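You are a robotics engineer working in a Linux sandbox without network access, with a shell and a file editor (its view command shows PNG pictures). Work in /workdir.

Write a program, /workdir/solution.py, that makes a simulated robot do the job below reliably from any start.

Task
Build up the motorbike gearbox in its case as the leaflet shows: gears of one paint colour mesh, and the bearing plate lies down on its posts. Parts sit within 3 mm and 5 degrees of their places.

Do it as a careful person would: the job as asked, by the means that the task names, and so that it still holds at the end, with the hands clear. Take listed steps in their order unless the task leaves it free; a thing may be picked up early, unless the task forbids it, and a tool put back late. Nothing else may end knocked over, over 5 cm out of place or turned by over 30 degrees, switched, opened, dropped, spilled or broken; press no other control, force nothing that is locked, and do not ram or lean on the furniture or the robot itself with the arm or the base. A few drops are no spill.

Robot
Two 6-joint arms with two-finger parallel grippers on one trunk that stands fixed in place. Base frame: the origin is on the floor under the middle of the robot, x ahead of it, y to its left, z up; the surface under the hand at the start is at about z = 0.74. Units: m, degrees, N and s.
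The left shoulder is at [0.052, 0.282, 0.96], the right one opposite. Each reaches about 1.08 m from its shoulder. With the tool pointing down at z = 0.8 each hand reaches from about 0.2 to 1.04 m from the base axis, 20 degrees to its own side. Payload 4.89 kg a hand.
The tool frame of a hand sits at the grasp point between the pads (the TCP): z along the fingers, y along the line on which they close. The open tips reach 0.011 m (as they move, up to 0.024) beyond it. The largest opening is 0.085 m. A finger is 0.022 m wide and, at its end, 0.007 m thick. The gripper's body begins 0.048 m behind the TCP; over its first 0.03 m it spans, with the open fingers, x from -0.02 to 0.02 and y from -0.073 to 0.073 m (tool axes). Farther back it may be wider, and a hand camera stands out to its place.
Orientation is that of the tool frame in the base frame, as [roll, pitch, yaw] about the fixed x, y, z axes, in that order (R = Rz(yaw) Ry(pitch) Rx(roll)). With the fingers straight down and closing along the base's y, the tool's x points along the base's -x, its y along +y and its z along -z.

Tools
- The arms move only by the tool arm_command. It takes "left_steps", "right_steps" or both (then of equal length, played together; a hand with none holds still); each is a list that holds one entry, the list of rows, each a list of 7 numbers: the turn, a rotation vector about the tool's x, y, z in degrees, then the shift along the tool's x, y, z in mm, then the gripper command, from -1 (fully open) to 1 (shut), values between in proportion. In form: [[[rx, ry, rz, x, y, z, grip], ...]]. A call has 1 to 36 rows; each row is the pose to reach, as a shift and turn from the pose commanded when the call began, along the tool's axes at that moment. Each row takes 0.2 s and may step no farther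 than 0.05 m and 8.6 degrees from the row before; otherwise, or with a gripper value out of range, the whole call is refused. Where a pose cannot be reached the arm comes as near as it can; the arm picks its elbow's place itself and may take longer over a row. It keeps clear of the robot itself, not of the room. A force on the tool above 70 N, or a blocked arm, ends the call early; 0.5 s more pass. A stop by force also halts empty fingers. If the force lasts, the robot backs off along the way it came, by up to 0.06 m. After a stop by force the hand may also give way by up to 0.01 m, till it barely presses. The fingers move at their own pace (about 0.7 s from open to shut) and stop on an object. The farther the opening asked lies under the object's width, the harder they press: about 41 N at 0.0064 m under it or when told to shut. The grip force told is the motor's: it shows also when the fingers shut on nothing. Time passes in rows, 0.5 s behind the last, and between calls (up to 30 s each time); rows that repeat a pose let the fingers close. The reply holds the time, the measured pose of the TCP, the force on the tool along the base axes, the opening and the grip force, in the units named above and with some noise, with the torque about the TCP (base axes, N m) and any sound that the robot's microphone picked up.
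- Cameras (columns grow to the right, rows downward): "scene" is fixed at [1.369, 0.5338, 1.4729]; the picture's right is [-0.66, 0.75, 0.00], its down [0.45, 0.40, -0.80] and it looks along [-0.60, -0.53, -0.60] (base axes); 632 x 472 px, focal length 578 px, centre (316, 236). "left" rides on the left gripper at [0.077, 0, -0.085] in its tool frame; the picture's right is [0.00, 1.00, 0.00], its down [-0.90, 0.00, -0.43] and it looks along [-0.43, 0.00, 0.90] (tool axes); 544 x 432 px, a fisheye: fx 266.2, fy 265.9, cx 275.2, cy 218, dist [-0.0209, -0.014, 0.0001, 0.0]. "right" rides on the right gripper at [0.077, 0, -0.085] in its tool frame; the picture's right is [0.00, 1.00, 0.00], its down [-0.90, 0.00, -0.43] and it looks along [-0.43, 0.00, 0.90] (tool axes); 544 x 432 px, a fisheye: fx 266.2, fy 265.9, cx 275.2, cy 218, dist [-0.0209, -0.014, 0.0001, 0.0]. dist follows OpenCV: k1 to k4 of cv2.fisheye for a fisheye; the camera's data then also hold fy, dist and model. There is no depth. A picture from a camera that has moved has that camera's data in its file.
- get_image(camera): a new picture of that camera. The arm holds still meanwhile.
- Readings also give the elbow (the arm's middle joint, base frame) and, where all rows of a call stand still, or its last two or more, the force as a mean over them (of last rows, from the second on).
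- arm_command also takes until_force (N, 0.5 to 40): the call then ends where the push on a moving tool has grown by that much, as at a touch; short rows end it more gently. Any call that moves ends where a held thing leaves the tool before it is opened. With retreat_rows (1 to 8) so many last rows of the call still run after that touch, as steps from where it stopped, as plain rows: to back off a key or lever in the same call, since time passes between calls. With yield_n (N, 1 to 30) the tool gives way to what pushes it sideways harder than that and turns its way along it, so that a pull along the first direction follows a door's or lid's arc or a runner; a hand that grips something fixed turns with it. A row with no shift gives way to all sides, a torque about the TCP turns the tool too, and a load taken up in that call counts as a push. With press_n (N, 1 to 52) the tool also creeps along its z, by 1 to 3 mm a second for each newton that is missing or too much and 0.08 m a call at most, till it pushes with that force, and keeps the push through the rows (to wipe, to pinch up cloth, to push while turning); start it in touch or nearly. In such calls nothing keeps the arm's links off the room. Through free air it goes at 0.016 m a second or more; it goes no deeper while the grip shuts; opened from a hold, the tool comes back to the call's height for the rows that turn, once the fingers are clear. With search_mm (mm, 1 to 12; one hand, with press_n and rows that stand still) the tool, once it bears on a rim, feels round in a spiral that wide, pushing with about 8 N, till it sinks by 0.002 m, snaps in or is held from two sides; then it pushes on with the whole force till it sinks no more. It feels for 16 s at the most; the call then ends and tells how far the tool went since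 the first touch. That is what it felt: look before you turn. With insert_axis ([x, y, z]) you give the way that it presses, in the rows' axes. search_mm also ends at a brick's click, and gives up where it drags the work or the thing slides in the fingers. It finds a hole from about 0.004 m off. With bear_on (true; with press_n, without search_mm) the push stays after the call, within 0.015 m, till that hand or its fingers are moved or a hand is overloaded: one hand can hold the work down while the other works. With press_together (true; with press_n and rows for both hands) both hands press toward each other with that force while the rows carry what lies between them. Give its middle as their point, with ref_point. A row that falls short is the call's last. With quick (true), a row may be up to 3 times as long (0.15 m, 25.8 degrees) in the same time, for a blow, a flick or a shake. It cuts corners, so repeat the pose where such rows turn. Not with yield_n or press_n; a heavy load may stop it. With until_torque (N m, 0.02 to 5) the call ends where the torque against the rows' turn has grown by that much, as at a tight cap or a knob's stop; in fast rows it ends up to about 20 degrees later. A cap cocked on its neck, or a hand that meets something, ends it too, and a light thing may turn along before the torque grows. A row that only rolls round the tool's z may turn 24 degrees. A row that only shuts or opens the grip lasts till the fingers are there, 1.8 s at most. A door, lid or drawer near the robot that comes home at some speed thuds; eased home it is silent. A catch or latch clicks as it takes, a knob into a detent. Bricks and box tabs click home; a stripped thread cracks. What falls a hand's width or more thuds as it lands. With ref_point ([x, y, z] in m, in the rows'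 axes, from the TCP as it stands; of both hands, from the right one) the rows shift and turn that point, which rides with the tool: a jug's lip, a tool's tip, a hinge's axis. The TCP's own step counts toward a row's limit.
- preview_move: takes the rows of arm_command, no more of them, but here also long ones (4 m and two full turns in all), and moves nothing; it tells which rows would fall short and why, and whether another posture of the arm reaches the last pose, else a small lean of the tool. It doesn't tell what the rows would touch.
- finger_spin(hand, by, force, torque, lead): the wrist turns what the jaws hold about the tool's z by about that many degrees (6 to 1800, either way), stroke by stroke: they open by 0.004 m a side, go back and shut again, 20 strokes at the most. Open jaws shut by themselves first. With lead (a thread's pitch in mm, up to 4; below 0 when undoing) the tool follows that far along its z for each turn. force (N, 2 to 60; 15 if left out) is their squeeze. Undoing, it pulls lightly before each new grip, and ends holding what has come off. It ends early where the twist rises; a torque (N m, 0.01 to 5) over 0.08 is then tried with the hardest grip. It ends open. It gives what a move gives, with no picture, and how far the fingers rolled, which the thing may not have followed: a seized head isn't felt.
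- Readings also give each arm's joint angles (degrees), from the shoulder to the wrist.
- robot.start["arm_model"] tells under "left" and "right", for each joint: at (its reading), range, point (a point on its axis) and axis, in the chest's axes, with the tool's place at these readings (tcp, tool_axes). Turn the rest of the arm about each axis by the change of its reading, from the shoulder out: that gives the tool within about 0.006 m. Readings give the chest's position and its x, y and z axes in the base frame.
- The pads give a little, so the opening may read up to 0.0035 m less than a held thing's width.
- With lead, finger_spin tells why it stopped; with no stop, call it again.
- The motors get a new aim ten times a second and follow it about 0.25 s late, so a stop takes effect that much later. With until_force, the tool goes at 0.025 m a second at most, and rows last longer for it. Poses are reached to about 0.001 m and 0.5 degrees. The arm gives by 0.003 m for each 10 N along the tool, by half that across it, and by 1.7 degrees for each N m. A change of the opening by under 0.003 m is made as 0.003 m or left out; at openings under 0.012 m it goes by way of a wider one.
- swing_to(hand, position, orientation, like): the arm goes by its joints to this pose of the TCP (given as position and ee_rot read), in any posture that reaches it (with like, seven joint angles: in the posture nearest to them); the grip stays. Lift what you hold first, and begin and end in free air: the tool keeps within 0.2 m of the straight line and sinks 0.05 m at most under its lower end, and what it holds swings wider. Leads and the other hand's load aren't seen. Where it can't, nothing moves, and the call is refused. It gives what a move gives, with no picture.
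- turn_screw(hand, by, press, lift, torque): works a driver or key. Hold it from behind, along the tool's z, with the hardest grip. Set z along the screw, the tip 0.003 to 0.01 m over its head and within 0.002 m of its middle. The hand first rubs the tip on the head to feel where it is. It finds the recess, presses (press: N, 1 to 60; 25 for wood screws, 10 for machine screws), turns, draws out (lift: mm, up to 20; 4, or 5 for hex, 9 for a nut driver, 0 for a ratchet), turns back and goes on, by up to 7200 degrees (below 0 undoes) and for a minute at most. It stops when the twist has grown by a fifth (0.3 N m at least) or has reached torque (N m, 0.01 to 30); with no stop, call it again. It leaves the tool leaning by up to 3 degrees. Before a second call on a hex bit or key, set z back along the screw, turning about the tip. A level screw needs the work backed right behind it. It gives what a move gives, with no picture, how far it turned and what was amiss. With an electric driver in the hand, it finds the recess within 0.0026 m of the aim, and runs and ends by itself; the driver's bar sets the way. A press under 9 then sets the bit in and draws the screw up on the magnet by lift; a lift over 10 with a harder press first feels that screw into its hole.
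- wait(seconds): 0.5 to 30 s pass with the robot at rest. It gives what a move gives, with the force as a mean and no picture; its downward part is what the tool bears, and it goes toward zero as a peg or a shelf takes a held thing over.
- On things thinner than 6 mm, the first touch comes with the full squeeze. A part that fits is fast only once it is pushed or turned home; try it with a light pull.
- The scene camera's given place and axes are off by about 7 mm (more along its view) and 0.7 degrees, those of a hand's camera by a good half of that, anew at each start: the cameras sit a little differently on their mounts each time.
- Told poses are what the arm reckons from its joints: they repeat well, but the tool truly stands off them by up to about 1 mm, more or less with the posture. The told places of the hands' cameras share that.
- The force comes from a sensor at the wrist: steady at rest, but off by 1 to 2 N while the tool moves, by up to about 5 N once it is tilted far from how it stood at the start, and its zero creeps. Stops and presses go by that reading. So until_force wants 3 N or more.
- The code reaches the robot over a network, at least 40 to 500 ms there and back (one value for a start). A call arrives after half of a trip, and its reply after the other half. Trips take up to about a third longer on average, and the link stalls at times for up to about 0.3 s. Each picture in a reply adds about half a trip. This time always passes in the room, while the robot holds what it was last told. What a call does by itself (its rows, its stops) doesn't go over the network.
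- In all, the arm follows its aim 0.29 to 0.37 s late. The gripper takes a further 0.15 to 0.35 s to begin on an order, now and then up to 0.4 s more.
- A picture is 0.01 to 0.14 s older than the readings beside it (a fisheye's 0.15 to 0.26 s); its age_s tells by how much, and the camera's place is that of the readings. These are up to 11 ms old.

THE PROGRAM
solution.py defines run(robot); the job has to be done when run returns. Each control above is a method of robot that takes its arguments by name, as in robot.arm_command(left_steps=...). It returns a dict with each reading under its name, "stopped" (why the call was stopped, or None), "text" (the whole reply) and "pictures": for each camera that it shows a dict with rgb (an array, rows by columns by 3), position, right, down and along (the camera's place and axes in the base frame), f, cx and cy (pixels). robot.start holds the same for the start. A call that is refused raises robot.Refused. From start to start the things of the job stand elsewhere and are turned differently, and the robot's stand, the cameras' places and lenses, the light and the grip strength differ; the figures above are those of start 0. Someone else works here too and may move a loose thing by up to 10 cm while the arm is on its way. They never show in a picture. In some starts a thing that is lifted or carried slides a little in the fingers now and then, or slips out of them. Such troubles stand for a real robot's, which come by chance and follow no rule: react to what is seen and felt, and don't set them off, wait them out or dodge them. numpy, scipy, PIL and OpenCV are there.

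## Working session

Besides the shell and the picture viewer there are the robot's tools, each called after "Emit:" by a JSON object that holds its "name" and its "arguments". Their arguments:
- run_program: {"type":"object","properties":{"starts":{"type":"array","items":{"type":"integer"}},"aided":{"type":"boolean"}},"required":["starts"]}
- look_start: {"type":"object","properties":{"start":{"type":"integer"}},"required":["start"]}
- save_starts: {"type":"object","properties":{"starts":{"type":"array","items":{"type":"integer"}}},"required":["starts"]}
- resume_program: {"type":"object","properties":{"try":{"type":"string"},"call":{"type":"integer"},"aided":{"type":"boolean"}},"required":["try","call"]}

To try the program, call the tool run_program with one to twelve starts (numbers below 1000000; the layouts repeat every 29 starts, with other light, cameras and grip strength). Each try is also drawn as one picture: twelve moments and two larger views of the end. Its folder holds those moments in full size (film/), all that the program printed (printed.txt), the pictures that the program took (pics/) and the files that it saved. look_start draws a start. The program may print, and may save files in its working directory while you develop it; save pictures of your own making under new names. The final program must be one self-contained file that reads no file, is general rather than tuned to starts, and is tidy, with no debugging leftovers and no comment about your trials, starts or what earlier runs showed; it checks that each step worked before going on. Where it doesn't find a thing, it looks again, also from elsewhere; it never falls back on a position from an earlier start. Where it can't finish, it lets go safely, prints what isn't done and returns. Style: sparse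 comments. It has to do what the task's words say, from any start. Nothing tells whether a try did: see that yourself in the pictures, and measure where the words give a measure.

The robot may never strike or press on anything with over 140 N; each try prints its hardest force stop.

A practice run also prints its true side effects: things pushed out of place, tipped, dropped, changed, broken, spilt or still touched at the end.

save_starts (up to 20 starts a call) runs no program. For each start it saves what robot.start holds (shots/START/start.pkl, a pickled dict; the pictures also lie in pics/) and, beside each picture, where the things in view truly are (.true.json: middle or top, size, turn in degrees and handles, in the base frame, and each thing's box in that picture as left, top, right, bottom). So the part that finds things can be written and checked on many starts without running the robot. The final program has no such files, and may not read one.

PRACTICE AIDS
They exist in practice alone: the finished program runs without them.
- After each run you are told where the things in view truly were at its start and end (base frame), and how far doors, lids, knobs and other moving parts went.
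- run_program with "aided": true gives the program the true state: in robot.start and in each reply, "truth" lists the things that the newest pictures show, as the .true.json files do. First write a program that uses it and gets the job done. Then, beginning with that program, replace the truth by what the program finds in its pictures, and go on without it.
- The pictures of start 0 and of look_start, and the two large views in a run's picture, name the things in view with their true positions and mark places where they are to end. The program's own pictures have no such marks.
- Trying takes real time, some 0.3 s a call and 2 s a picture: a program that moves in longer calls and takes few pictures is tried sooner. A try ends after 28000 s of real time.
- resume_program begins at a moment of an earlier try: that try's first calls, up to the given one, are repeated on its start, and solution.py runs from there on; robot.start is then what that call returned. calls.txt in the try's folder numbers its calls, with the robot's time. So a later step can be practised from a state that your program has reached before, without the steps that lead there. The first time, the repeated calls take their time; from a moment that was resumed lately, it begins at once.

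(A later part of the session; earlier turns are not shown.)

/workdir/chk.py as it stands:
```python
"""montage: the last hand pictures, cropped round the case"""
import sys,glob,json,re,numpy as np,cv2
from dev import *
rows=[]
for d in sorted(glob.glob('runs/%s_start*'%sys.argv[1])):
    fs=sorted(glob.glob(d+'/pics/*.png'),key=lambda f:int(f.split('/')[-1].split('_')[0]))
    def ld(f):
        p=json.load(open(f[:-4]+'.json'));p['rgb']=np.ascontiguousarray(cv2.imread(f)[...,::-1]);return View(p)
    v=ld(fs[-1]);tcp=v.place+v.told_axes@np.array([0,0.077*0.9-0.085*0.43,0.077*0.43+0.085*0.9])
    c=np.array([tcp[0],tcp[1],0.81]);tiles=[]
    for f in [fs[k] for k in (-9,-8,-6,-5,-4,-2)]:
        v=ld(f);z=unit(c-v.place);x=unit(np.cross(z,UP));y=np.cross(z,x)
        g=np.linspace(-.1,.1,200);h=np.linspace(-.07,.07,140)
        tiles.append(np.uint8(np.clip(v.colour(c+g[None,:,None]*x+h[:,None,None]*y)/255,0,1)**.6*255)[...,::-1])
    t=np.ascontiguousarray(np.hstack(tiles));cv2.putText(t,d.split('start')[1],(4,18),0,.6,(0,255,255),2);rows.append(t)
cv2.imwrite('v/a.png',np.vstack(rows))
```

View /workdir/v/a.png

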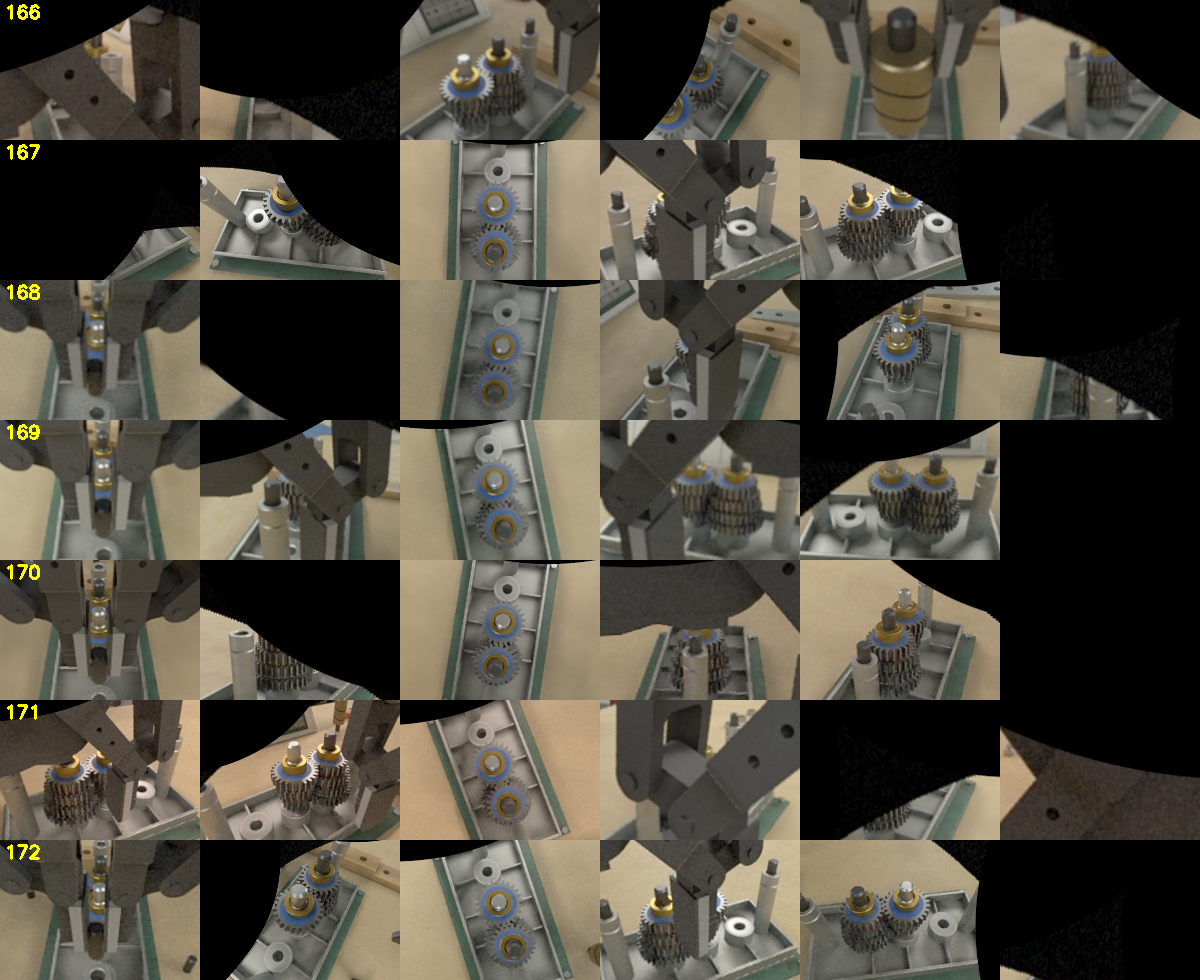

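Emit:
{"name": "run_program", "arguments": {"starts": [173,174,175,176,177,178,179], "aided": false}}

```text
start 173: the program ran to its end; ended at 1037 s after 496 calls; force stops 0; side effects: none; picture: runs/044_start173/film.png
truly, at the start (base frame, m): input shaft middle [0.638, 0.163, 0.795], turned 82.0 degrees; output shaft middle [0.693, 0.155, 0.795], turned 82.0 degrees; selector drum middle [0.835, -0.07, 0.755], turned 86.0 degrees; first input gear middle [0.938, -0.177, 0.746], turned -42.0 degrees; first output gear middle [0.861, -0.179, 0.746], turned 5.0 degrees; second input gear middle [0.775, -0.342, 0.746], turned -111.0 degrees; second output gear middle [0.597, -0.099, 0.746], turned 40.0 degrees; third input gear middle [0.601, -0.003, 0.746], turned 171.0 degrees; third output gear middle [0.705, -0.217, 0.746], turned 71.0 degrees; fourth input gear middle [0.597, -0.213, 0.746], turned 99.0 degrees; fourth output gear middle [0.778, -0.254, 0.746], turned 152.0 degrees; thrust collar middle [0.663, -0.33, 0.745], turned 50.0 degrees; case dowel middle [0.914, -0.116, 0.753], turned 178.0 degrees; thrust collar middle [0.997, 0.069, 0.745], turned -56.0 degrees; case dowel middle [0.571, 0.088, 0.753], turned 142.0 degrees; bearing plate middle [0.843, 0.297, 0.745], turned 143.0 degrees
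truly, at the end (base frame, m): output shaft middle [0.716, -0.012, 0.801], turned 79.0 degrees; selector drum middle [0.71, -0.099, 0.801], turned 142.0 degrees; first input gear middle [0.714, -0.053, 0.783], turned 29.0 degrees; first output gear middle [0.716, -0.012, 0.783], turned 2.0 degrees; second input gear middle [0.713, -0.053, 0.794], turned -115.0 degrees; second output gear middle [0.715, -0.012, 0.795], turned -13.0 degrees; third input gear middle [0.713, -0.053, 0.806], turned 137.0 degrees; third output gear middle [0.715, -0.012, 0.806], turned 64.0 degrees; fourth input gear middle [0.713, -0.053, 0.818], turned 98.0 degrees; fourth output gear middle [0.716, -0.012, 0.818], turned 149.0 degrees; case dowel middle [0.718, 0.037, 0.837], turned 140.0 degrees; bearing plate middle [0.713, -0.047, 0.841], turned 86.0 degrees; hub leaflet middle [0.39, -0.614, 0.873], turned 87.0 degrees; blue mailer middle [0.478, 0.602, 0.741], turned -93.0 degrees; blue mailer right outer wall middle [0.471, 0.48, 0.741], turned to -0.0 degrees (shut 90.0, open 0.0); blue mailer right wall top middle [0.469, 0.448, 0.741], turned to 0.0 degrees (shut 90.0, open 0.0)
truly, parts that move: blue mailer right outer wall turns from 90 (shut) to 0 (open) degrees: -0 at the start, -0 to -0 on the way, -0 at the end; blue mailer right wall top turns from 90 (shut) to 0 (open) degrees: 0 at the start, 0 to 0 on the way, 0 at the end
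The gearbox is built up.

start 174: the program ran to its end; ended at 977 s after 489 calls; force stops 0; side effects: none; picture: runs/044_start174/film.png
truly, at the start (base frame, m): input shaft middle [0.61, 0.133, 0.795], turned 82.0 degrees; output shaft middle [0.664, 0.125, 0.795], turned 82.0 degrees; selector drum middle [0.921, 0.174, 0.789], turned -124.0 degrees; first input gear middle [0.545, -0.251, 0.746], turned -178.0 degrees; first output gear middle [0.925, -0.138, 0.746], turned 167.0 degrees; second input gear middle [0.697, -0.306, 0.746], turned 141.0 degrees; second output gear middle [0.588, -0.017, 0.746], turned -135.0 degrees; third input gear middle [0.476, -0.354, 0.746], turned -78.0 degrees; third output gear middle [0.58, -0.141, 0.746], turned 57.0 degrees; fourth input gear middle [0.879, 0.022, 0.746], turned 153.0 degrees; fourth output gear middle [0.754, -0.227, 0.746], turned 151.0 degrees; thrust collar middle [0.777, -0.027, 0.745], turned -24.0 degrees; case dowel middle [0.865, -0.056, 0.753], turned 180.0 degrees; thrust collar middle [0.802, -0.087, 0.745], turned -178.0 degrees; case dowel middle [0.784, -0.142, 0.753], turned -119.0 degrees; bearing plate middle [0.782, 0.272, 0.745], turned 20.0 degrees
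truly, at the end (base frame, m): input shaft middle [0.69, -0.074, 0.801], turned 167.0 degrees; output shaft middle [0.693, -0.033, 0.801], turned 78.0 degrees; selector drum middle [0.687, -0.12, 0.801], turned -38.0 degrees; first input gear middle [0.69, -0.074, 0.783], turned 158.0 degrees; first output gear middle [0.693, -0.033, 0.783], turned -140.0 degrees; second input gear middle [0.69, -0.075, 0.794], turned -133.0 degrees; second output gear middle [0.693, -0.034, 0.795], turned -68.0 degrees; third input gear middle [0.69, -0.074, 0.806], turned 13.0 degrees; third output gear middle [0.693, -0.033, 0.806], turned 126.0 degrees; fourth input gear middle [0.69, -0.075, 0.818], turned -97.0 degrees; fourth output gear middle [0.693, -0.034, 0.818], turned -103.0 degrees; thrust collar middle [0.693, -0.033, 0.829], turned -118.0 degrees; case dowel middle [0.684, -0.152, 0.837], turned 175.0 degrees; bearing plate middle [0.69, -0.069, 0.841], turned 86.0 degrees; hub leaflet middle [0.36, -0.632, 0.873], turned 86.0 degrees; blue mailer middle [0.463, 0.584, 0.741], turned -94.0 degrees
Trying again: the fingers did not get the white input gear.
The gearbox is built up.

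start 175: the program ran to its end; ended at 1037 s after 554 calls; force stops 0; side effects: none; picture: runs/044_start175/film.png
truly, at the start (base frame, m): input shaft middle [0.783, -0.182, 0.795], turned -79.0 degrees; output shaft middle [0.729, -0.192, 0.795], turned -79.0 degrees; selector drum middle [0.75, -0.328, 0.789], turned 114.0 degrees; first input gear middle [0.501, -0.102, 0.746], turned 35.0 degrees; first output gear middle [0.563, 0.152, 0.746], turned 174.0 degrees; second input gear middle [0.536, -0.039, 0.746], turned -58.0 degrees; second output gear middle [0.879, 0.022, 0.746], turned 42.0 degrees; third input gear middle [0.868, 0.276, 0.746], turned 128.0 degrees; third output gear middle [0.614, -0.057, 0.746], turned -164.0 degrees; fourth input gear middle [0.74, 0.25, 0.746], turned -44.0 degrees; fourth output gear middle [0.527, 0.262, 0.746], turned 34.0 degrees; thrust collar middle [0.863, -0.177, 0.745], turned -70.0 degrees; case dowel middle [0.558, -0.291, 0.753], turned -124.0 degrees; thrust collar middle [0.872, -0.051, 0.745], turned 146.0 degrees; case dowel middle [0.619, 0.044, 0.753], turned -25.0 degrees; bearing plate middle [0.781, -0.265, 0.745], turned 6.0 degrees
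truly, at the end (base frame, m): input shaft middle [0.742, -0.011, 0.801], turned 36.0 degrees; output shaft middle [0.746, -0.052, 0.801], turned -84.0 degrees; selector drum middle [0.737, 0.035, 0.801], turned 109.0 degrees; first input gear middle [0.742, -0.011, 0.783], turned 31.0 degrees; first output gear middle [0.746, -0.053, 0.783], turned 172.0 degrees; second input gear middle [0.742, -0.012, 0.794], turned -63.0 degrees; second output gear middle [0.746, -0.052, 0.795], turned -41.0 degrees; third input gear middle [0.742, -0.011, 0.806], turned 71.0 degrees; third output gear middle [0.745, -0.052, 0.806], turned -168.0 degrees; fourth input gear middle [0.741, -0.011, 0.818], turned -48.0 degrees; fourth output gear middle [0.746, -0.052, 0.818], turned -171.0 degrees; thrust collar middle [0.742, -0.012, 0.829], turned -157.0 degrees; thrust collar middle [0.746, -0.052, 0.829], turned 141.0 degrees; case dowel middle [0.734, 0.066, 0.837], turned -29.0 degrees; bearing plate middle [0.742, -0.017, 0.841], turned -84.0 degrees; distance sleeve middle [0.56, 0.589, 0.745], turned -84.0 degrees
Trying again: the red input gear slipped out of the fingers.
Trying again: the red input gear slipped out of the fingers.
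Trying again: the blue output gear slipped out of the fingers.
Feeling for it: the case dowel slipped out of the fingers over its place.
Trying again: the case dowel is not home: the fingers felt -5 mm.
The gearbox is built up.

start 176: the program ran to its end; ended at 988 s after 455 calls; force stops 0; side effects: none; picture: runs/044_start176/film.png
truly, at the start (base frame, m): input shaft middle [0.691, 0.036, 0.795], turned 88.0 degrees; output shaft middle [0.746, 0.034, 0.795], turned 88.0 degrees; selector drum middle [0.924, -0.06, 0.789], turned -129.0 degrees; first input gear middle [0.954, -0.215, 0.746], turned -31.0 degrees; first output gear middle [0.726, -0.42, 0.746], turned -5.0 degrees; second input gear middle [0.765, -0.327, 0.746], turned -162.0 degrees; second output gear middle [0.632, -0.407, 0.746], turned 71.0 degrees; third input gear middle [0.673, -0.335, 0.746], turned -117.0 degrees; third output gear middle [0.906, -0.438, 0.746], turned -128.0 degrees; fourth input gear middle [0.655, -0.151, 0.746], turned 143.0 degrees; fourth output gear middle [0.653, -0.244, 0.746], turned 119.0 degrees; thrust collar middle [0.899, -0.255, 0.745], turned -134.0 degrees; case dowel middle [0.71, -0.142, 0.753], turned -58.0 degrees; thrust collar middle [0.719, -0.272, 0.745], turned -17.0 degrees; case dowel middle [0.657, -0.081, 0.753], turned -11.0 degrees; bearing plate middle [0.823, 0.174, 0.745], turned 152.0 degrees
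truly, at the end (base frame, m): input shaft middle [0.789, -0.161, 0.801], turned -5.0 degrees; output shaft middle [0.791, -0.119, 0.801], turned 85.0 degrees; selector drum middle [0.786, -0.206, 0.801], turned -82.0 degrees; first input gear middle [0.789, -0.161, 0.783], turned 20.0 degrees; first output gear middle [0.791, -0.119, 0.783], turned -27.0 degrees; second input gear middle [0.789, -0.16, 0.794], turned -165.0 degrees; second output gear middle [0.791, -0.12, 0.795], turned 146.0 degrees; third input gear middle [0.789, -0.161, 0.806], turned -120.0 degrees; third output gear middle [0.791, -0.119, 0.806], turned -134.0 degrees; fourth input gear middle [0.789, -0.161, 0.818], turned 160.0 degrees; fourth output gear middle [0.791, -0.119, 0.818], turned 116.0 degrees; thrust collar middle [0.789, -0.161, 0.829], turned -136.0 degrees; case dowel middle [0.794, -0.071, 0.837], turned 29.0 degrees; thrust collar middle [0.791, -0.12, 0.829], turned 12.0 degrees; case dowel middle [0.785, -0.238, 0.837], turned -14.0 degrees; bearing plate middle [0.79, -0.155, 0.841], turned 87.0 degrees
The gearbox is built up.

start 177: the program ran to its end; ended at 994 s after 522 calls; force stops 0; side effects: none; picture: runs/044_start177/film.png
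truly, at the start (base frame, m): input shaft middle [0.639, 0.077, 0.795], turned 87.0 degrees; output shaft middle [0.694, 0.074, 0.795], turned 87.0 degrees; selector drum middle [0.865, -0.112, 0.789], turned -57.0 degrees; first input gear middle [0.896, -0.01, 0.746], turned 55.0 degrees; first output gear middle [0.796, -0.335, 0.746], turned 13.0 degrees; second input gear middle [0.94, -0.356, 0.746], turned -129.0 degrees; second output gear middle [0.566, -0.236, 0.746], turned -12.0 degrees; third input gear middle [0.67, -0.331, 0.746], turned -74.0 degrees; third output gear middle [0.618, -0.146, 0.746], turned -94.0 degrees; fourth input gear middle [0.462, -0.336, 0.746], turned 78.0 degrees; fourth output gear middle [0.867, -0.248, 0.746], turned 88.0 degrees; thrust collar middle [0.742, -0.222, 0.745], turned 113.0 degrees; case dowel middle [0.641, -0.063, 0.753], turned -49.0 degrees; thrust collar middle [1.02, 0.09, 0.745], turned -19.0 degrees; case dowel middle [0.955, -0.258, 0.753], turned 122.0 degrees; bearing plate middle [0.793, 0.205, 0.745], turned -137.0 degrees
truly, at the end (base frame, m): input shaft middle [0.743, -0.1, 0.801], turned 9.0 degrees; output shaft middle [0.748, -0.059, 0.801], turned 91.0 degrees; selector drum middle [0.738, -0.145, 0.801], turned -54.0 degrees; first input gear middle [0.743, -0.1, 0.783], turned 113.0 degrees; first output gear middle [0.748, -0.059, 0.783], turned 17.0 degrees; second input gear middle [0.743, -0.1, 0.794], turned -51.0 degrees; second output gear middle [0.748, -0.059, 0.795], turned -46.0 degrees; third input gear middle [0.743, -0.1, 0.806], turned -111.0 degrees; third output gear middle [0.748, -0.059, 0.806], turned -60.0 degrees; fourth input gear middle [0.743, -0.1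, 0.818], turned 58.0 degrees; fourth output gear middle [0.748, -0.059, 0.818], turned 91.0 degrees; case dowel middle [0.753, -0.01, 0.837], turned -176.0 degrees; bearing plate middle [0.743, -0.093, 0.841], turned 84.0 degrees; hub leaflet middle [0.389, -0.642, 0.873], turned 83.0 degrees; blue mailer front wall middle [0.46, 0.578, 0.741], turned to 0.0 degrees (shut 90.0, open 0.0); blue mailer right front ear middle [0.448, 0.463, 0.741], turned to -0.0 degrees (shut 90.0, open 0.0)
truly, parts that move: blue mailer front wall turns from 90 (shut) to 0 (open) degrees: 0 at the start, 0 to 0 on the way, 0 at the end; blue mailer right front ear turns from 90 (shut) to 0 (open) degrees: -0 at the start, -0 to -0 on the way, -0 at the end
Trying again: the blue input gear slipped out of the fingers.
The gearbox is built up.

start 178: the program ran to its end; ended at 1086 s after 502 calls; force stops 0; side effects: none; picture: runs/044_start178/film.png
truly, at the start (base frame, m): input shaft middle [0.867, -0.127, 0.795], turned -84.0 degrees; output shaft middle [0.813, -0.133, 0.795], turned -84.0 degrees; selector drum middle [0.891, 0.061, 0.755], turned -93.0 degrees; first input gear middle [0.695, 0.247, 0.746], turned 126.0 degrees; first output gear middle [0.831, 0.272, 0.746], turned 127.0 degrees; second input gear middle [0.893, 0.125, 0.746], turned 74.0 degrees; second output gear middle [0.806, 0.169, 0.746], turned 107.0 degrees; third input gear middle [0.604, 0.138, 0.746], turned -12.0 degrees; third output gear middle [0.633, 0.043, 0.746], turned 69.0 degrees; fourth input gear middle [0.528, 0.192, 0.746], turned 167.0 degrees; fourth output gear middle [0.698, 0.183, 0.746], turned 21.0 degrees; thrust collar middle [0.886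, -0.057, 0.745], turned 77.0 degrees; case dowel middle [0.545, 0.002, 0.753], turned -156.0 degrees; thrust collar middle [0.658, -0.051, 0.745], turned 59.0 degrees; case dowel middle [0.951, -0.186, 0.753], turned -137.0 degrees; bearing plate middle [0.71, -0.25, 0.745], turned -141.0 degrees
truly, at the end (base frame, m): selector drum middle [0.765, 0.075, 0.801], turned -163.0 degrees; first input gear middle [0.77, 0.03, 0.783], turned 122.0 degrees; first output gear middle [0.775, -0.012, 0.783], turned 43.0 degrees; second input gear middle [0.77, 0.029, 0.794], turned 71.0 degrees; second output gear middle [0.774, -0.012, 0.795], turned 104.0 degrees; third input gear middle [0.77, 0.029, 0.806], turned -15.0 degrees; third output gear middle [0.775, -0.011, 0.806], turned 65.0 degrees; fourth input gear middle [0.77, 0.029, 0.818], turned -30.0 degrees; fourth output gear middle [0.774, -0.011, 0.818], turned 17.0 degrees; thrust collar middle [0.77, 0.029, 0.829], turned -107.0 degrees; case dowel middle [0.761, 0.107, 0.837], turned -71.0 degrees; bearing plate middle [0.771, 0.023, 0.841], turned -84.0 degrees; wheel spacer middle [0.59, 0.558, 0.747], turned -84.0 degrees; distance sleeve middle [0.582, 0.627, 0.745], turned -84.0 degrees; sprocket nut middle [0.597, 0.453, 0.745], turned -174.0 degrees
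Trying again: the fingers did not get the blue input gear.
Trying again: the thrust collar slipped out of the fingers.
The gearbox is built up.

start 179: the program ran to its end; ended at 1018 s after 530 calls; force stops 0; side effects: none; picture: runs/044_start179/film.png
truly, at the start (base frame, m): input shaft middle [0.718, 0.231, 0.795], turned 83.0 degrees; output shaft middle [0.773, 0.224, 0.795], turned 83.0 degrees; selector drum middle [0.623, 0.227, 0.789], turned 144.0 degrees; first input gear middle [0.605, 0.006, 0.746], turned -39.0 degrees; first output gear middle [0.676, -0.123, 0.746], turned 168.0 degrees; second input gear middle [0.918, 0.019, 0.746], turned -72.0 degrees; second output gear middle [0.771, -0.213, 0.746], turned 161.0 degrees; third input gear middle [0.596, -0.251, 0.746], turned -116.0 degrees; third output gear middle [0.994, -0.022, 0.746], turned 101.0 degrees; fourth input gear middle [0.889, -0.082, 0.746], turned -110.0 degrees; fourth output gear middle [1.017, -0.168, 0.746], turned -166.0 degrees; thrust collar middle [0.973, 0.191, 0.745], turned -96.0 degrees; case dowel middle [0.708, -0.038, 0.759], turned -110.0 degrees; thrust collar middle [0.792, -0.09, 0.745], turned -54.0 degrees; case dowel middle [0.713, 0.113, 0.759], turned 63.0 degrees; bearing plate middle [0.927, 0.349, 0.745], turned 172.0 degrees
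truly, at the end (base frame, m): input shaft middle [0.772, 0.045, 0.801], turned 172.0 degrees; output shaft middle [0.772, 0.086, 0.801], turned 83.0 degrees; selector drum middle [0.773, -0.001, 0.801], turned 144.0 degrees; first input gear middle [0.772, 0.045, 0.783], turned -150.0 degrees; first output gear middle [0.772, 0.086, 0.783], turned 168.0 degrees; second input gear middle [0.773, 0.045, 0.794], turned 52.0 degrees; second output gear middle [0.773, 0.086, 0.795], turned -48.0 degrees; third input gear middle [0.773, 0.045, 0.806], turned -25.0 degrees; third output gear middle [0.772, 0.086, 0.806], turned -167.0 degrees; fourth input gear middle [0.773, 0.045, 0.818], turned -23.0 degrees; fourth output gear middle [0.772, 0.086, 0.818], turned -96.0 degrees; case dowel middle [0.772, 0.135, 0.837], turned 152.0 degrees; bearing plate middle [0.773, 0.051, 0.841], turned 90.0 degrees; hub leaflet middle [0.487, -0.537, 0.873], turned 90.0 degrees; blue mailer right front ear middle [0.412, 0.568, 0.741], turned to -0.0 degrees (shut 90.0, open 0.0); blue mailer right outer wall middle [0.496, 0.561, 0.741], turned to -0.0 degrees (shut 90.0, open 0.0)
truly, parts that move: blue mailer right front ear turns from 90 (shut) to 0 (open) degrees: -0 at the start, -0 to -0 on the way, -0 at the end; blue mailer right outer wall turns from 90 (shut) to 0 (open) degrees: -0 at the start, -0 to -0 on the way, -0 at the end
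The gearbox is built up.
```

```bash
cd /workdir; rm -f v/a.png; python chk.py 044
```

```text
(no output)
```

View /workdir/v/a.png

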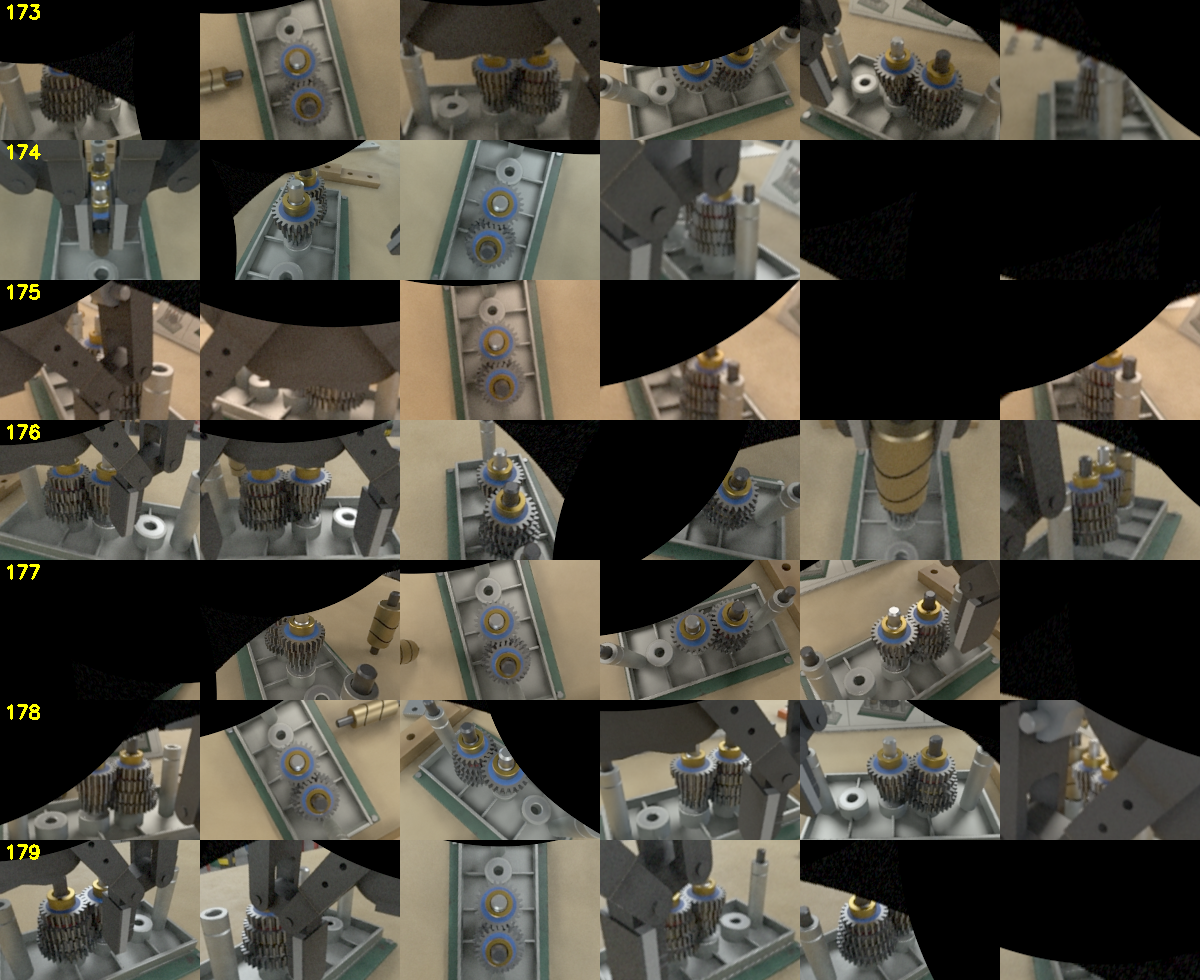

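View /workdir/runs/044_start175/film.png

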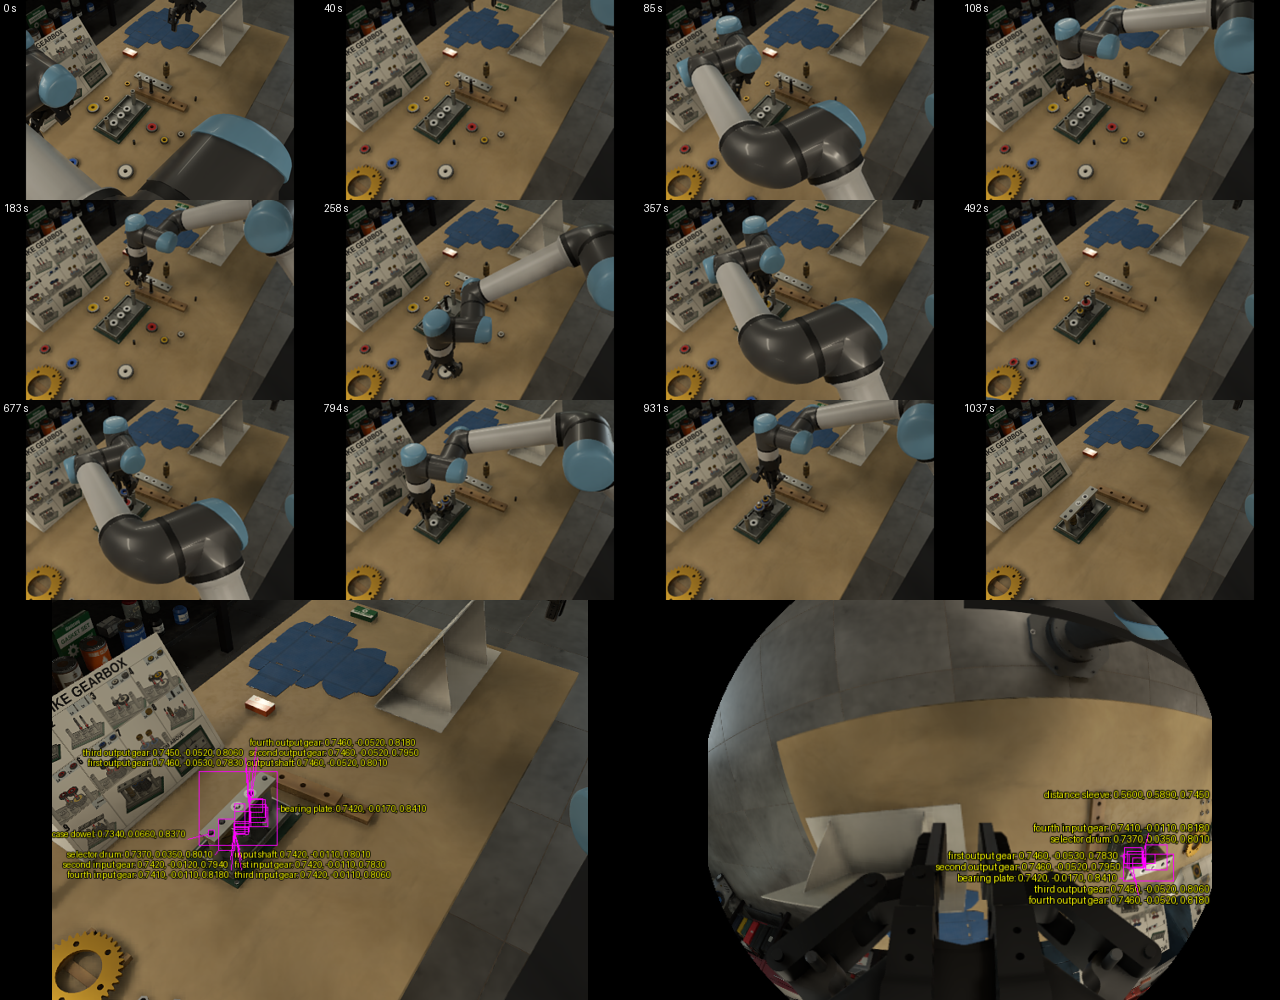

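Emit:
{"name": "run_program", "arguments": {"starts": [180,181,182,183,184,185,186], "aided": false}}

```text
start 180: the program ran to its end; ended at 923 s after 441 calls; force stops 0; side effects: none; picture: runs/045_start180/film.png
truly, at the start (base frame, m): input shaft middle [0.632, 0.097, 0.795], turned 91.0 degrees; output shaft middle [0.687, 0.098, 0.795], turned 91.0 degrees; selector drum middle [0.579, 0.025, 0.789], turned -154.0 degrees; first input gear middle [0.948, -0.153, 0.746], turned 136.0 degrees; first output gear middle [0.766, -0.337, 0.746], turned -78.0 degrees; second input gear middle [0.871, -0.161, 0.746], turned 142.0 degrees; second output gear middle [0.58, -0.222, 0.746], turned 77.0 degrees; third input gear middle [0.642, -0.324, 0.746], turned -44.0 degrees; third output gear middle [0.891, -0.232, 0.746], turned -66.0 degrees; fourth input gear middle [0.605, -0.136, 0.746], turned 21.0 degrees; fourth output gear middle [0.988, -0.248, 0.746], turned 8.0 degrees; thrust collar middle [0.789, -0.249, 0.745], turned 35.0 degrees; case dowel middle [0.691, 0.153, 0.753], turned -161.0 degrees; thrust collar middle [0.856, -0.034, 0.745], turned 107.0 degrees; case dowel middle [0.63, -0.036, 0.753], turned -42.0 degrees; bearing plate middle [0.628, 0.25, 0.745], turned 88.0 degrees
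truly, at the end (base frame, m): input shaft middle [0.726, -0.079, 0.801], turned 24.0 degrees; output shaft middle [0.725, -0.038, 0.801], turned 91.0 degrees; selector drum middle [0.726, -0.125, 0.801], turned -153.0 degrees; first input gear middle [0.725, -0.08, 0.783], turned -146.0 degrees; first output gear middle [0.725, -0.038, 0.783], turned -77.0 degrees; second input gear middle [0.725, -0.079, 0.794], turned 143.0 degrees; second output gear middle [0.725, -0.038, 0.795], turned 79.0 degrees; third input gear middle [0.726, -0.08, 0.806], turned -23.0 degrees; third output gear middle [0.725, -0.039, 0.806], turned -63.0 degrees; fourth input gear middle [0.726, -0.079, 0.818], turned 22.0 degrees; fourth output gear middle [0.725, -0.038, 0.818], turned 90.0 degrees; thrust collar middle [0.725, -0.039, 0.829], turned 36.0 degrees; case dowel middle [0.727, -0.158, 0.837], turned -162.0 degrees; thrust collar middle [0.726, -0.08, 0.829], turned 108.0 degrees; case dowel middle [0.723, 0.01, 0.837], turned -41.0 degrees; bearing plate middle [0.725, -0.074, 0.841], turned 91.0 degrees
The gearbox is built up.

start 181: the program ran to its end; ended at 1170 s after 592 calls; force stops 0; side effects: none; picture: runs/045_start181/film.png
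truly, at the start (base frame, m): input shaft middle [0.69, 0.158, 0.795], turned 89.0 degrees; output shaft middle [0.745, 0.157, 0.795], turned 89.0 degrees; selector drum middle [0.907, 0.046, 0.789], turned 39.0 degrees; first input gear middle [0.645, 0.044, 0.746], turned -10.0 degrees; first output gear middle [1.044, -0.254, 0.746], turned -134.0 degrees; second input gear middle [0.887, -0.208, 0.746], turned -91.0 degrees; second output gear middle [0.647, -0.201, 0.746], turned -3.0 degrees; third input gear middle [0.815, -0.204, 0.746], turned -130.0 degrees; third output gear middle [1.008, -0.102, 0.746], turned -29.0 degrees; fourth input gear middle [0.789, -0.284, 0.746], turned -39.0 degrees; fourth output gear middle [0.576, -0.331, 0.746], turned 34.0 degrees; thrust collar middle [0.933, 0.1, 0.745], turned -62.0 degrees; case dowel middle [0.882, -0.073, 0.753], turned 37.0 degrees; thrust collar middle [0.671, -0.127, 0.745], turned 44.0 degrees; case dowel middle [0.934, -0.093, 0.753], turned -33.0 degrees; bearing plate middle [0.717, 0.28, 0.745], turned 20.0 degrees
truly, at the end (base frame, m): output shaft middle [0.778, 0.022, 0.801], turned 87.0 degrees; selector drum middle [0.777, -0.065, 0.801], turned -32.0 degrees; first input gear middle [0.777, -0.019, 0.783], turned -58.0 degrees; first output gear middle [0.778, 0.022, 0.783], turned -52.0 degrees; second input gear middle [0.778, -0.019, 0.794], turned -3.0 degrees; second output gear middle [0.779, 0.022, 0.795], turned -4.0 degrees; third input gear middle [0.778, -0.019, 0.806], turned -131.0 degrees; third output gear middle [0.779, 0.022, 0.806], turned 44.0 degrees; fourth input gear middle [0.777, -0.02, 0.818], turned -40.0 degrees; fourth output gear middle [0.778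, 0.022, 0.818], turned 123.0 degrees; case dowel middle [0.779, 0.071, 0.837], turned 34.0 degrees; bearing plate middle [0.778, -0.013, 0.841], turned 89.0 degrees; hub leaflet middle [0.478, -0.594, 0.873], turned 89.0 degrees; blue mailer right outer wall middle [0.513, 0.503, 0.741], turned to -0.0 degrees (shut 90.0, open 0.0); blue mailer middle [0.515, 0.626, 0.741], turned -91.0 degrees; blue mailer right wall top middle [0.512, 0.471, 0.741], turned to 0.0 degrees (shut 90.0, open 0.0)
truly, parts that move: blue mailer right outer wall turns from 90 (shut) to 0 (open) degrees: -0 at the start, -0 to -0 on the way, -0 at the end; blue mailer right wall top turns from 90 (shut) to 0 (open) degrees: 0 at the start, 0 to 0 on the way, 0 at the end
Feeling for it: the white input gear slipped out of the fingers over its place.
Trying again: the white input gear is not home: the fingers felt -5 mm.
The gearbox is built up.

start 182: the program ran to its end; ended at 947 s after 442 calls; force stops 0; side effects: none; picture: runs/045_start182/film.png
truly, at the start (base frame, m): input shaft middle [0.711, -0.181, 0.795], turned -88.0 degrees; output shaft middle [0.656, -0.183, 0.795], turned -88.0 degrees; selector drum middle [0.544, 0.002, 0.755], turned -95.0 degrees; first input gear middle [0.421, 0.021, 0.746], turned 173.0 degrees; first output gear middle [0.359, 0.089, 0.746], turned -99.0 degrees; second input gear middle [0.511, -0.041, 0.746], turned 49.0 degrees; second output gear middle [0.591, 0.257, 0.746], turned 78.0 degrees; third input gear middle [0.896, 0.288, 0.746], turned 50.0 degrees; third output gear middle [0.581, 0.167, 0.746], turned -163.0 degrees; fourth input gear middle [0.737, 0.213, 0.746], turned 6.0 degrees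; fourth output gear middle [0.76, -0.098, 0.746], turned 105.0 degrees; thrust collar middle [0.758, 0.127, 0.745], turned -122.0 degrees; case dowel middle [0.681, 0.123, 0.753], turned 67.0 degrees; thrust collar middle [0.764, -0.208, 0.745], turned 33.0 degrees; case dowel middle [0.754, -0.045, 0.753], turned 85.0 degrees; bearing plate middle [0.556, -0.317, 0.745], turned -47.0 degrees
truly, at the end (base frame, m): input shaft middle [0.649, -0.007, 0.801], turned 11.0 degrees; output shaft middle [0.648, -0.049, 0.801], turned -89.0 degrees; selector drum middle [0.649, 0.039, 0.801], turned 33.0 degrees; first output gear middle [0.648, -0.049, 0.783], turned 81.0 degrees; second input gear middle [0.649, -0.007, 0.794], turned 49.0 degrees; second output gear middle [0.648, -0.049, 0.795], turned 80.0 degrees; third input gear middle [0.649, -0.007, 0.806], turned -111.0 degrees; third output gear middle [0.648, -0.049, 0.806], turned -165.0 degrees; fourth input gear middle [0.649, -0.007, 0.818], turned 8.0 degrees; fourth output gear middle [0.648, -0.048, 0.818], turned 64.0 degrees; thrust collar middle [0.649, -0.007, 0.829], turned -126.0 degrees; case dowel middle [0.65, 0.07, 0.837], turned 67.0 degrees; case dowel middle [0.648, -0.098, 0.837], turned 78.0 degrees; bearing plate middle [0.649, -0.013, 0.841], turned -91.0 degrees; mailer leaflet middle [0.525, -0.746, 0.873], turned 89.0 degrees; wheel spacer middle [0.536, 0.539, 0.747], turned -91.0 degrees
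Trying again: the fingers did not get the white output gear.
The gearbox is built up.

start 183: the program ran to its end; ended at 804 s after 423 calls; force stops 0; side effects: none; picture: runs/045_start183/film.png
truly, at the start (base frame, m): input shaft middle [0.767, -0.122, 0.795], turned -99.0 degrees; output shaft middle [0.713, -0.113, 0.795], turned -99.0 degrees; selector drum middle [0.609, 0.077, 0.789], turned 139.0 degrees; first input gear middle [0.614, 0.255, 0.746], turned -30.0 degrees; first output gear middle [0.865, 0.281, 0.746], turned 14.0 degrees; second input gear middle [0.519, 0.253, 0.746], turned 135.0 degrees; second output gear middle [0.833, 0.06, 0.746], turned -161.0 degrees; third input gear middle [0.869, 0.157, 0.746], turned -97.0 degrees; third output gear middle [0.716, 0.274, 0.746], turned 105.0 degrees; fourth input gear middle [0.49, 0.144, 0.746], turned -71.0 degrees; fourth output gear middle [0.732, 0.363, 0.746], turned 91.0 degrees; thrust collar middle [0.514, 0.055, 0.745], turned 117.0 degrees; case dowel middle [0.572, 0.125, 0.753], turned -11.0 degrees; thrust collar middle [0.597, 0.017, 0.745], turned 37.0 degrees; case dowel middle [0.811, 0.159, 0.753], turned -76.0 degrees; bearing plate middle [0.651, -0.256, 0.745], turned -168.0 degrees
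truly, at the end (base frame, m): input shaft middle [0.718, 0.105, 0.801], turned 8.0 degrees; output shaft middle [0.716, 0.064, 0.801], turned -103.0 degrees; selector drum middle [0.721, 0.151, 0.801], turned 137.0 degrees; first input gear middle [0.719, 0.104, 0.783], turned -33.0 degrees; first output gear middle [0.716, 0.063, 0.783], turned -79.0 degrees; second input gear middle [0.719, 0.105, 0.794], turned 132.0 degrees; second output gear middle [0.716, 0.064, 0.795], turned 158.0 degrees; third input gear middle [0.718, 0.105, 0.806], turned -141.0 degrees; third output gear middle [0.716, 0.064, 0.806], turned 102.0 degrees; fourth input gear middle [0.719, 0.105, 0.818], turned -74.0 degrees; fourth output gear middle [0.716, 0.064, 0.818], turned 88.0 degrees; thrust collar middle [0.716, 0.063, 0.829], turned 115.0 degrees; case dowel middle [0.723, 0.182, 0.837], turned -133.0 degrees; bearing plate middle [0.718, 0.099, 0.841], turned -93.0 degrees; mailer leaflet middle [0.563, -0.628, 0.873], turned 87.0 degrees; sprocket nut middle [0.619, 0.551, 0.745], turned 177.0 degrees
The gearbox is built up.

start 184: the program ran to its end; ended at 919 s after 483 calls; force stops 0; side effects: none; picture: runs/045_start184/film.png
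truly, at the start (base frame, m): input shaft middle [0.672, -0.002, 0.795], turned 90.0 degrees; output shaft middle [0.727, -0.001, 0.795], turned 90.0 degrees; selector drum middle [0.858, -0.064, 0.789], turned -175.0 degrees; first input gear middle [0.855, -0.322, 0.746], turned 42.0 degrees; first output gear middle [0.723, -0.363, 0.746], turned 57.0 degrees; second input gear middle [0.935, -0.42, 0.746], turned 102.0 degrees; second output gear middle [0.581, -0.299, 0.746], turned 74.0 degrees; third input gear middle [0.503, -0.388, 0.746], turned -75.0 degrees; third output gear middle [0.987, -0.163, 0.746], turned 161.0 degrees; fourth input gear middle [0.584, -0.165, 0.746], turned -32.0 degrees; fourth output gear middle [0.946, -0.353, 0.746], turned -140.0 degrees; thrust collar middle [0.613, 0.024, 0.745], turned 14.0 degrees; case dowel middle [0.817, 0.139, 0.753], turned -59.0 degrees; thrust collar middle [0.839, -0.26, 0.745], turned -97.0 degrees; case dowel middle [0.638, -0.189, 0.753], turned 96.0 degrees; bearing plate middle [0.647, 0.101, 0.745], turned 9.0 degrees
truly, at the end (base frame, m): selector drum middle [0.731, -0.208, 0.801], turned -176.0 degrees; first output gear middle [0.733, -0.121, 0.783], turned 55.0 degrees; second input gear middle [0.732, -0.162, 0.794], turned 101.0 degrees; second output gear middle [0.733, -0.121, 0.795], turned 73.0 degrees; third input gear middle [0.732, -0.162, 0.806], turned -32.0 degrees; third output gear middle [0.733, -0.121, 0.806], turned -135.0 degrees; fourth input gear middle [0.732, -0.162, 0.818], turned -37.0 degrees; fourth output gear middle [0.733, -0.121, 0.818], turned -67.0 degrees; case dowel middle [0.73, -0.24, 0.837], turned 29.0 degrees; bearing plate middle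 [0.732, -0.156, 0.841], turned 88.0 degrees; hub leaflet middle [0.424, -0.732, 0.873], turned 88.0 degrees; blue mailer middle [0.479, 0.487, 0.741], turned -92.0 degrees; blue mailer left back ear middle [0.567, 0.599, 0.741], turned to 0.0 degrees (shut 90.0, open 0.0); blue mailer back wall middle [0.565, 0.484, 0.741], turned to -0.0 degrees (shut 90.0, open 0.0); blue mailer right front ear middle [0.391, 0.375, 0.741], turned to -0.0 degrees (shut 90.0, open 0.0); blue mailer right outer wall middle [0.475, 0.364, 0.741], turned to -0.0 degrees (shut 90.0, open 0.0)
truly, parts that move: blue mailer left back ear turns from 90 (shut) to 0 (open) degrees: 0 at the start, 0 to 0 on the way, 0 at the end; blue mailer back wall turns from 90 (shut) to 0 (open) degrees: -0 at the start, -0 to -0 on the way, -0 at the end; blue mailer right front ear turns from 90 (shut) to 0 (open) degrees: -0 at the start, -0 to -0 on the way, -0 at the end; blue mailer right outer wall turns from 90 (shut) to 0 (open) degrees: -0 at the start, -0 to -0 on the way, -0 at the end
Feeling for it: the white input gear slipped out of the fingers over its place.
The gearbox is built up.

start 185: the program ran to its end; ended at 1137 s after 534 calls; force stops 0; side effects: none; picture: runs/045_start185/film.png
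truly, at the start (base frame, m): input shaft middle [0.765, 0.102, 0.795], turned 94.0 degrees; output shaft middle [0.82, 0.106, 0.795], turned 94.0 degrees; selector drum middle [0.752, 0.03, 0.795], turned -19.0 degrees; first input gear middle [1.017, -0.197, 0.746], turned 19.0 degrees; first output gear middle [0.906, -0.322, 0.746], turned 154.0 degrees; second input gear middle [0.992, -0.105, 0.746], turned -17.0 degrees; second output gear middle [0.647, -0.397, 0.746], turned -113.0 degrees; third input gear middle [0.742, -0.288, 0.746], turned 28.0 degrees; third output gear middle [1.029, -0.311, 0.746], turned 90.0 degrees; fourth input gear middle [0.697, -0.056, 0.746], turned -132.0 degrees; fourth output gear middle [0.705, -0.216, 0.746], turned 85.0 degrees; thrust collar middle [1.039, -0.043, 0.745], turned -139.0 degrees; case dowel middle [0.873, -0.247, 0.753], turned 49.0 degrees; thrust collar middle [0.846, 0.182, 0.745], turned -108.0 degrees; case dowel middle [0.731, 0.154, 0.753], turned -76.0 degrees; bearing plate middle [0.718, 0.282, 0.745], turned 45.0 degrees
truly, at the end (base frame, m): input shaft middle [0.819, -0.078, 0.801], turned -172.0 degrees; selector drum middle [0.821, -0.124, 0.801], turned -17.0 degrees; first input gear middle [0.819, -0.078, 0.783], turned 107.0 degrees; first output gear middle [0.817, -0.037, 0.783], turned -113.0 degrees; second input gear middle [0.819, -0.078, 0.794], turned 46.0 degrees; second output gear middle [0.818, -0.037, 0.795], turned -32.0 degrees; third input gear middle [0.819, -0.078, 0.806], turned 30.0 degrees; third output gear middle [0.817, -0.037, 0.806], turned -163.0 degrees; fourth input gear middle [0.819, -0.078, 0.818], turned -130.0 degrees; fourth output gear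 middle [0.817, -0.037, 0.818], turned 87.0 degrees; thrust collar middle [0.817, -0.037, 0.829], turned -148.0 degrees; case dowel middle [0.822, -0.156, 0.837], turned 145.0 degrees; bearing plate middle [0.819, -0.073, 0.841], turned 93.0 degrees; hub leaflet middle [0.554, -0.669, 0.873], turned 92.0 degrees; blue mailer front wall middle [0.434, 0.547, 0.741], turned to 0.0 degrees (shut 90.0, open 0.0); blue mailer middle [0.519, 0.55, 0.741], turned -88.0 degrees
truly, parts that move: blue mailer front wall turns from 90 (shut) to 0 (open) degrees: 0 at the start, 0 to 0 on the way, 0 at the end
The gearbox is built up.

start 186: the program ran to its end; ended at 1088 s after 570 calls; force stops 0; side effects: none; picture: runs/045_start186/film.png
truly, at the start (base frame, m): input shaft middle [0.639, 0.075, 0.795], turned 85.0 degrees; output shaft middle [0.694, 0.071, 0.795], turned 85.0 degrees; selector drum middle [0.931, 0.092, 0.789], turned -15.0 degrees; first input gear middle [0.868, -0.263, 0.746], turned -100.0 degrees; first output gear middle [0.924, -0.453, 0.746], turned -106.0 degrees; second input gear middle [0.958, -0.184, 0.746], turned -29.0 degrees; second output gear middle [0.589, -0.002, 0.746], turned -48.0 degrees; third input gear middle [0.703, -0.368, 0.746], turned 142.0 degrees; third output gear middle [0.581, -0.271, 0.746], turned 96.0 degrees; fourth input gear middle [0.855, -0.033, 0.746], turned 95.0 degrees; fourth output gear middle [0.56, -0.127, 0.746], turned -27.0 degrees; thrust collar middle [0.834, -0.306, 0.745], turned 175.0 degrees; case dowel middle [0.92, -0.078, 0.753], turned 75.0 degrees; thrust collar middle [0.694, -0.276, 0.745], turned 31.0 degrees; case dowel middle [0.664, -0.095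, 0.759], turned 56.0 degrees; bearing plate middle [0.731, 0.154, 0.745], turned 166.0 degrees
truly, at the end (base frame, m): input shaft middle [0.722, -0.118, 0.801], turned 172.0 degrees; output shaft middle [0.724, -0.077, 0.801], turned 83.0 degrees; selector drum middle [0.719, -0.164, 0.801], turned -109.0 degrees; first input gear middle [0.722, -0.118, 0.783], turned -105.0 degrees; first output gear middle [0.724, -0.076, 0.783], turned -20.0 degrees; second input gear middle [0.722, -0.118, 0.794], turned 52.0 degrees; second output gear middle [0.724, -0.077, 0.795], turned -52.0 degrees; third input gear middle [0.722, -0.118, 0.806], turned 129.0 degrees; third output gear middle [0.724, -0.077, 0.806], turned 64.0 degrees; fourth input gear middle [0.722, -0.118, 0.818], turned -178.0 degrees; fourth output gear middle [0.724, -0.077, 0.818], turned 16.0 degrees; case dowel middle [0.727, -0.028, 0.837], turned -15.0 degrees; bearing plate middle [0.722, -0.111, 0.841], turned 87.0 degrees; hub leaflet middle [0.4, -0.68, 0.873], turned 87.0 degrees; blue mailer middle [0.485, 0.537, 0.741], turned -93.0 degrees; blue mailer back wall middle [0.571, 0.532, 0.741], turned to -0.0 degrees (shut 90.0, open 0.0)
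truly, parts that move: blue mailer back wall turns from 90 (shut) to 0 (open) degrees: -0 at the start, -0 to -0 on the way, -0 at the end
Trying again: the red output gear slipped out of the fingers.
Trying again: the blue output gear slipped out of the fingers.
Trying again: the case dowel slipped out of the fingers.
The gearbox is built up.
```

```bash
cd /workdir; rm -f v/a.png; python chk.py 045; cmp solution.py runs/045_start180/solution.py && echo same; echo slips: $(cat runs/04[2-5]_start*/printed.txt | grep -c "slipped out") in $(grep -l "slipped out" runs/04[2-5]_start*/printed.txt | wc -l) tries; grep -E "did not get|met something" runs/04[2-5]_start*/printed.txt; grep -l "built up" runs/04[2-5]_start*/printed.txt | wc -l; grep -nE "open\(|pickle|truth|imwrite|sleep|import os|import sys" solution.py; grep -n "#" solution.py; grep -n "print(" solution.py
```

```text
same
slips: 19 in 11 tries
runs/042_start159/printed.txt:Trying again: the fingers met something on their way to the yellow output gear.
runs/042_start162/printed.txt:Trying again: the fingers did not get the yellow output gear.
runs/042_start163/printed.txt:Trying again: the fingers did not get the white input gear.
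runs/044_start174/printed.txt:Trying again: the fingers did not get the white input gear.
runs/044_start178/printed.txt:Trying again: the fingers did not get the blue input gear.
runs/045_start182/printed.txt:Trying again: the fingers did not get the white output gear.
28
16:# The gripper.
20:# The case, its parts and the leaflet's stand.
29:# Where a hand looks over the bench from (x, y, yaw, lean), and where it feels for a hole (mm off its aim).
1690:                # A rod may have slid down in the fingers; a touch beside the hole tells how far.
1743:            print(f'Feeling for it: {trouble} over its place.')
1873:                print(f'Trying again: {trouble}.')
1887:                print(f'Left for later: {trouble}.')
1910:            print(f'Stopped: {trouble}.')
1912:    print(f'Not fitted: {", ".join(left)}.' if left else 'The gearbox is built up.')
```

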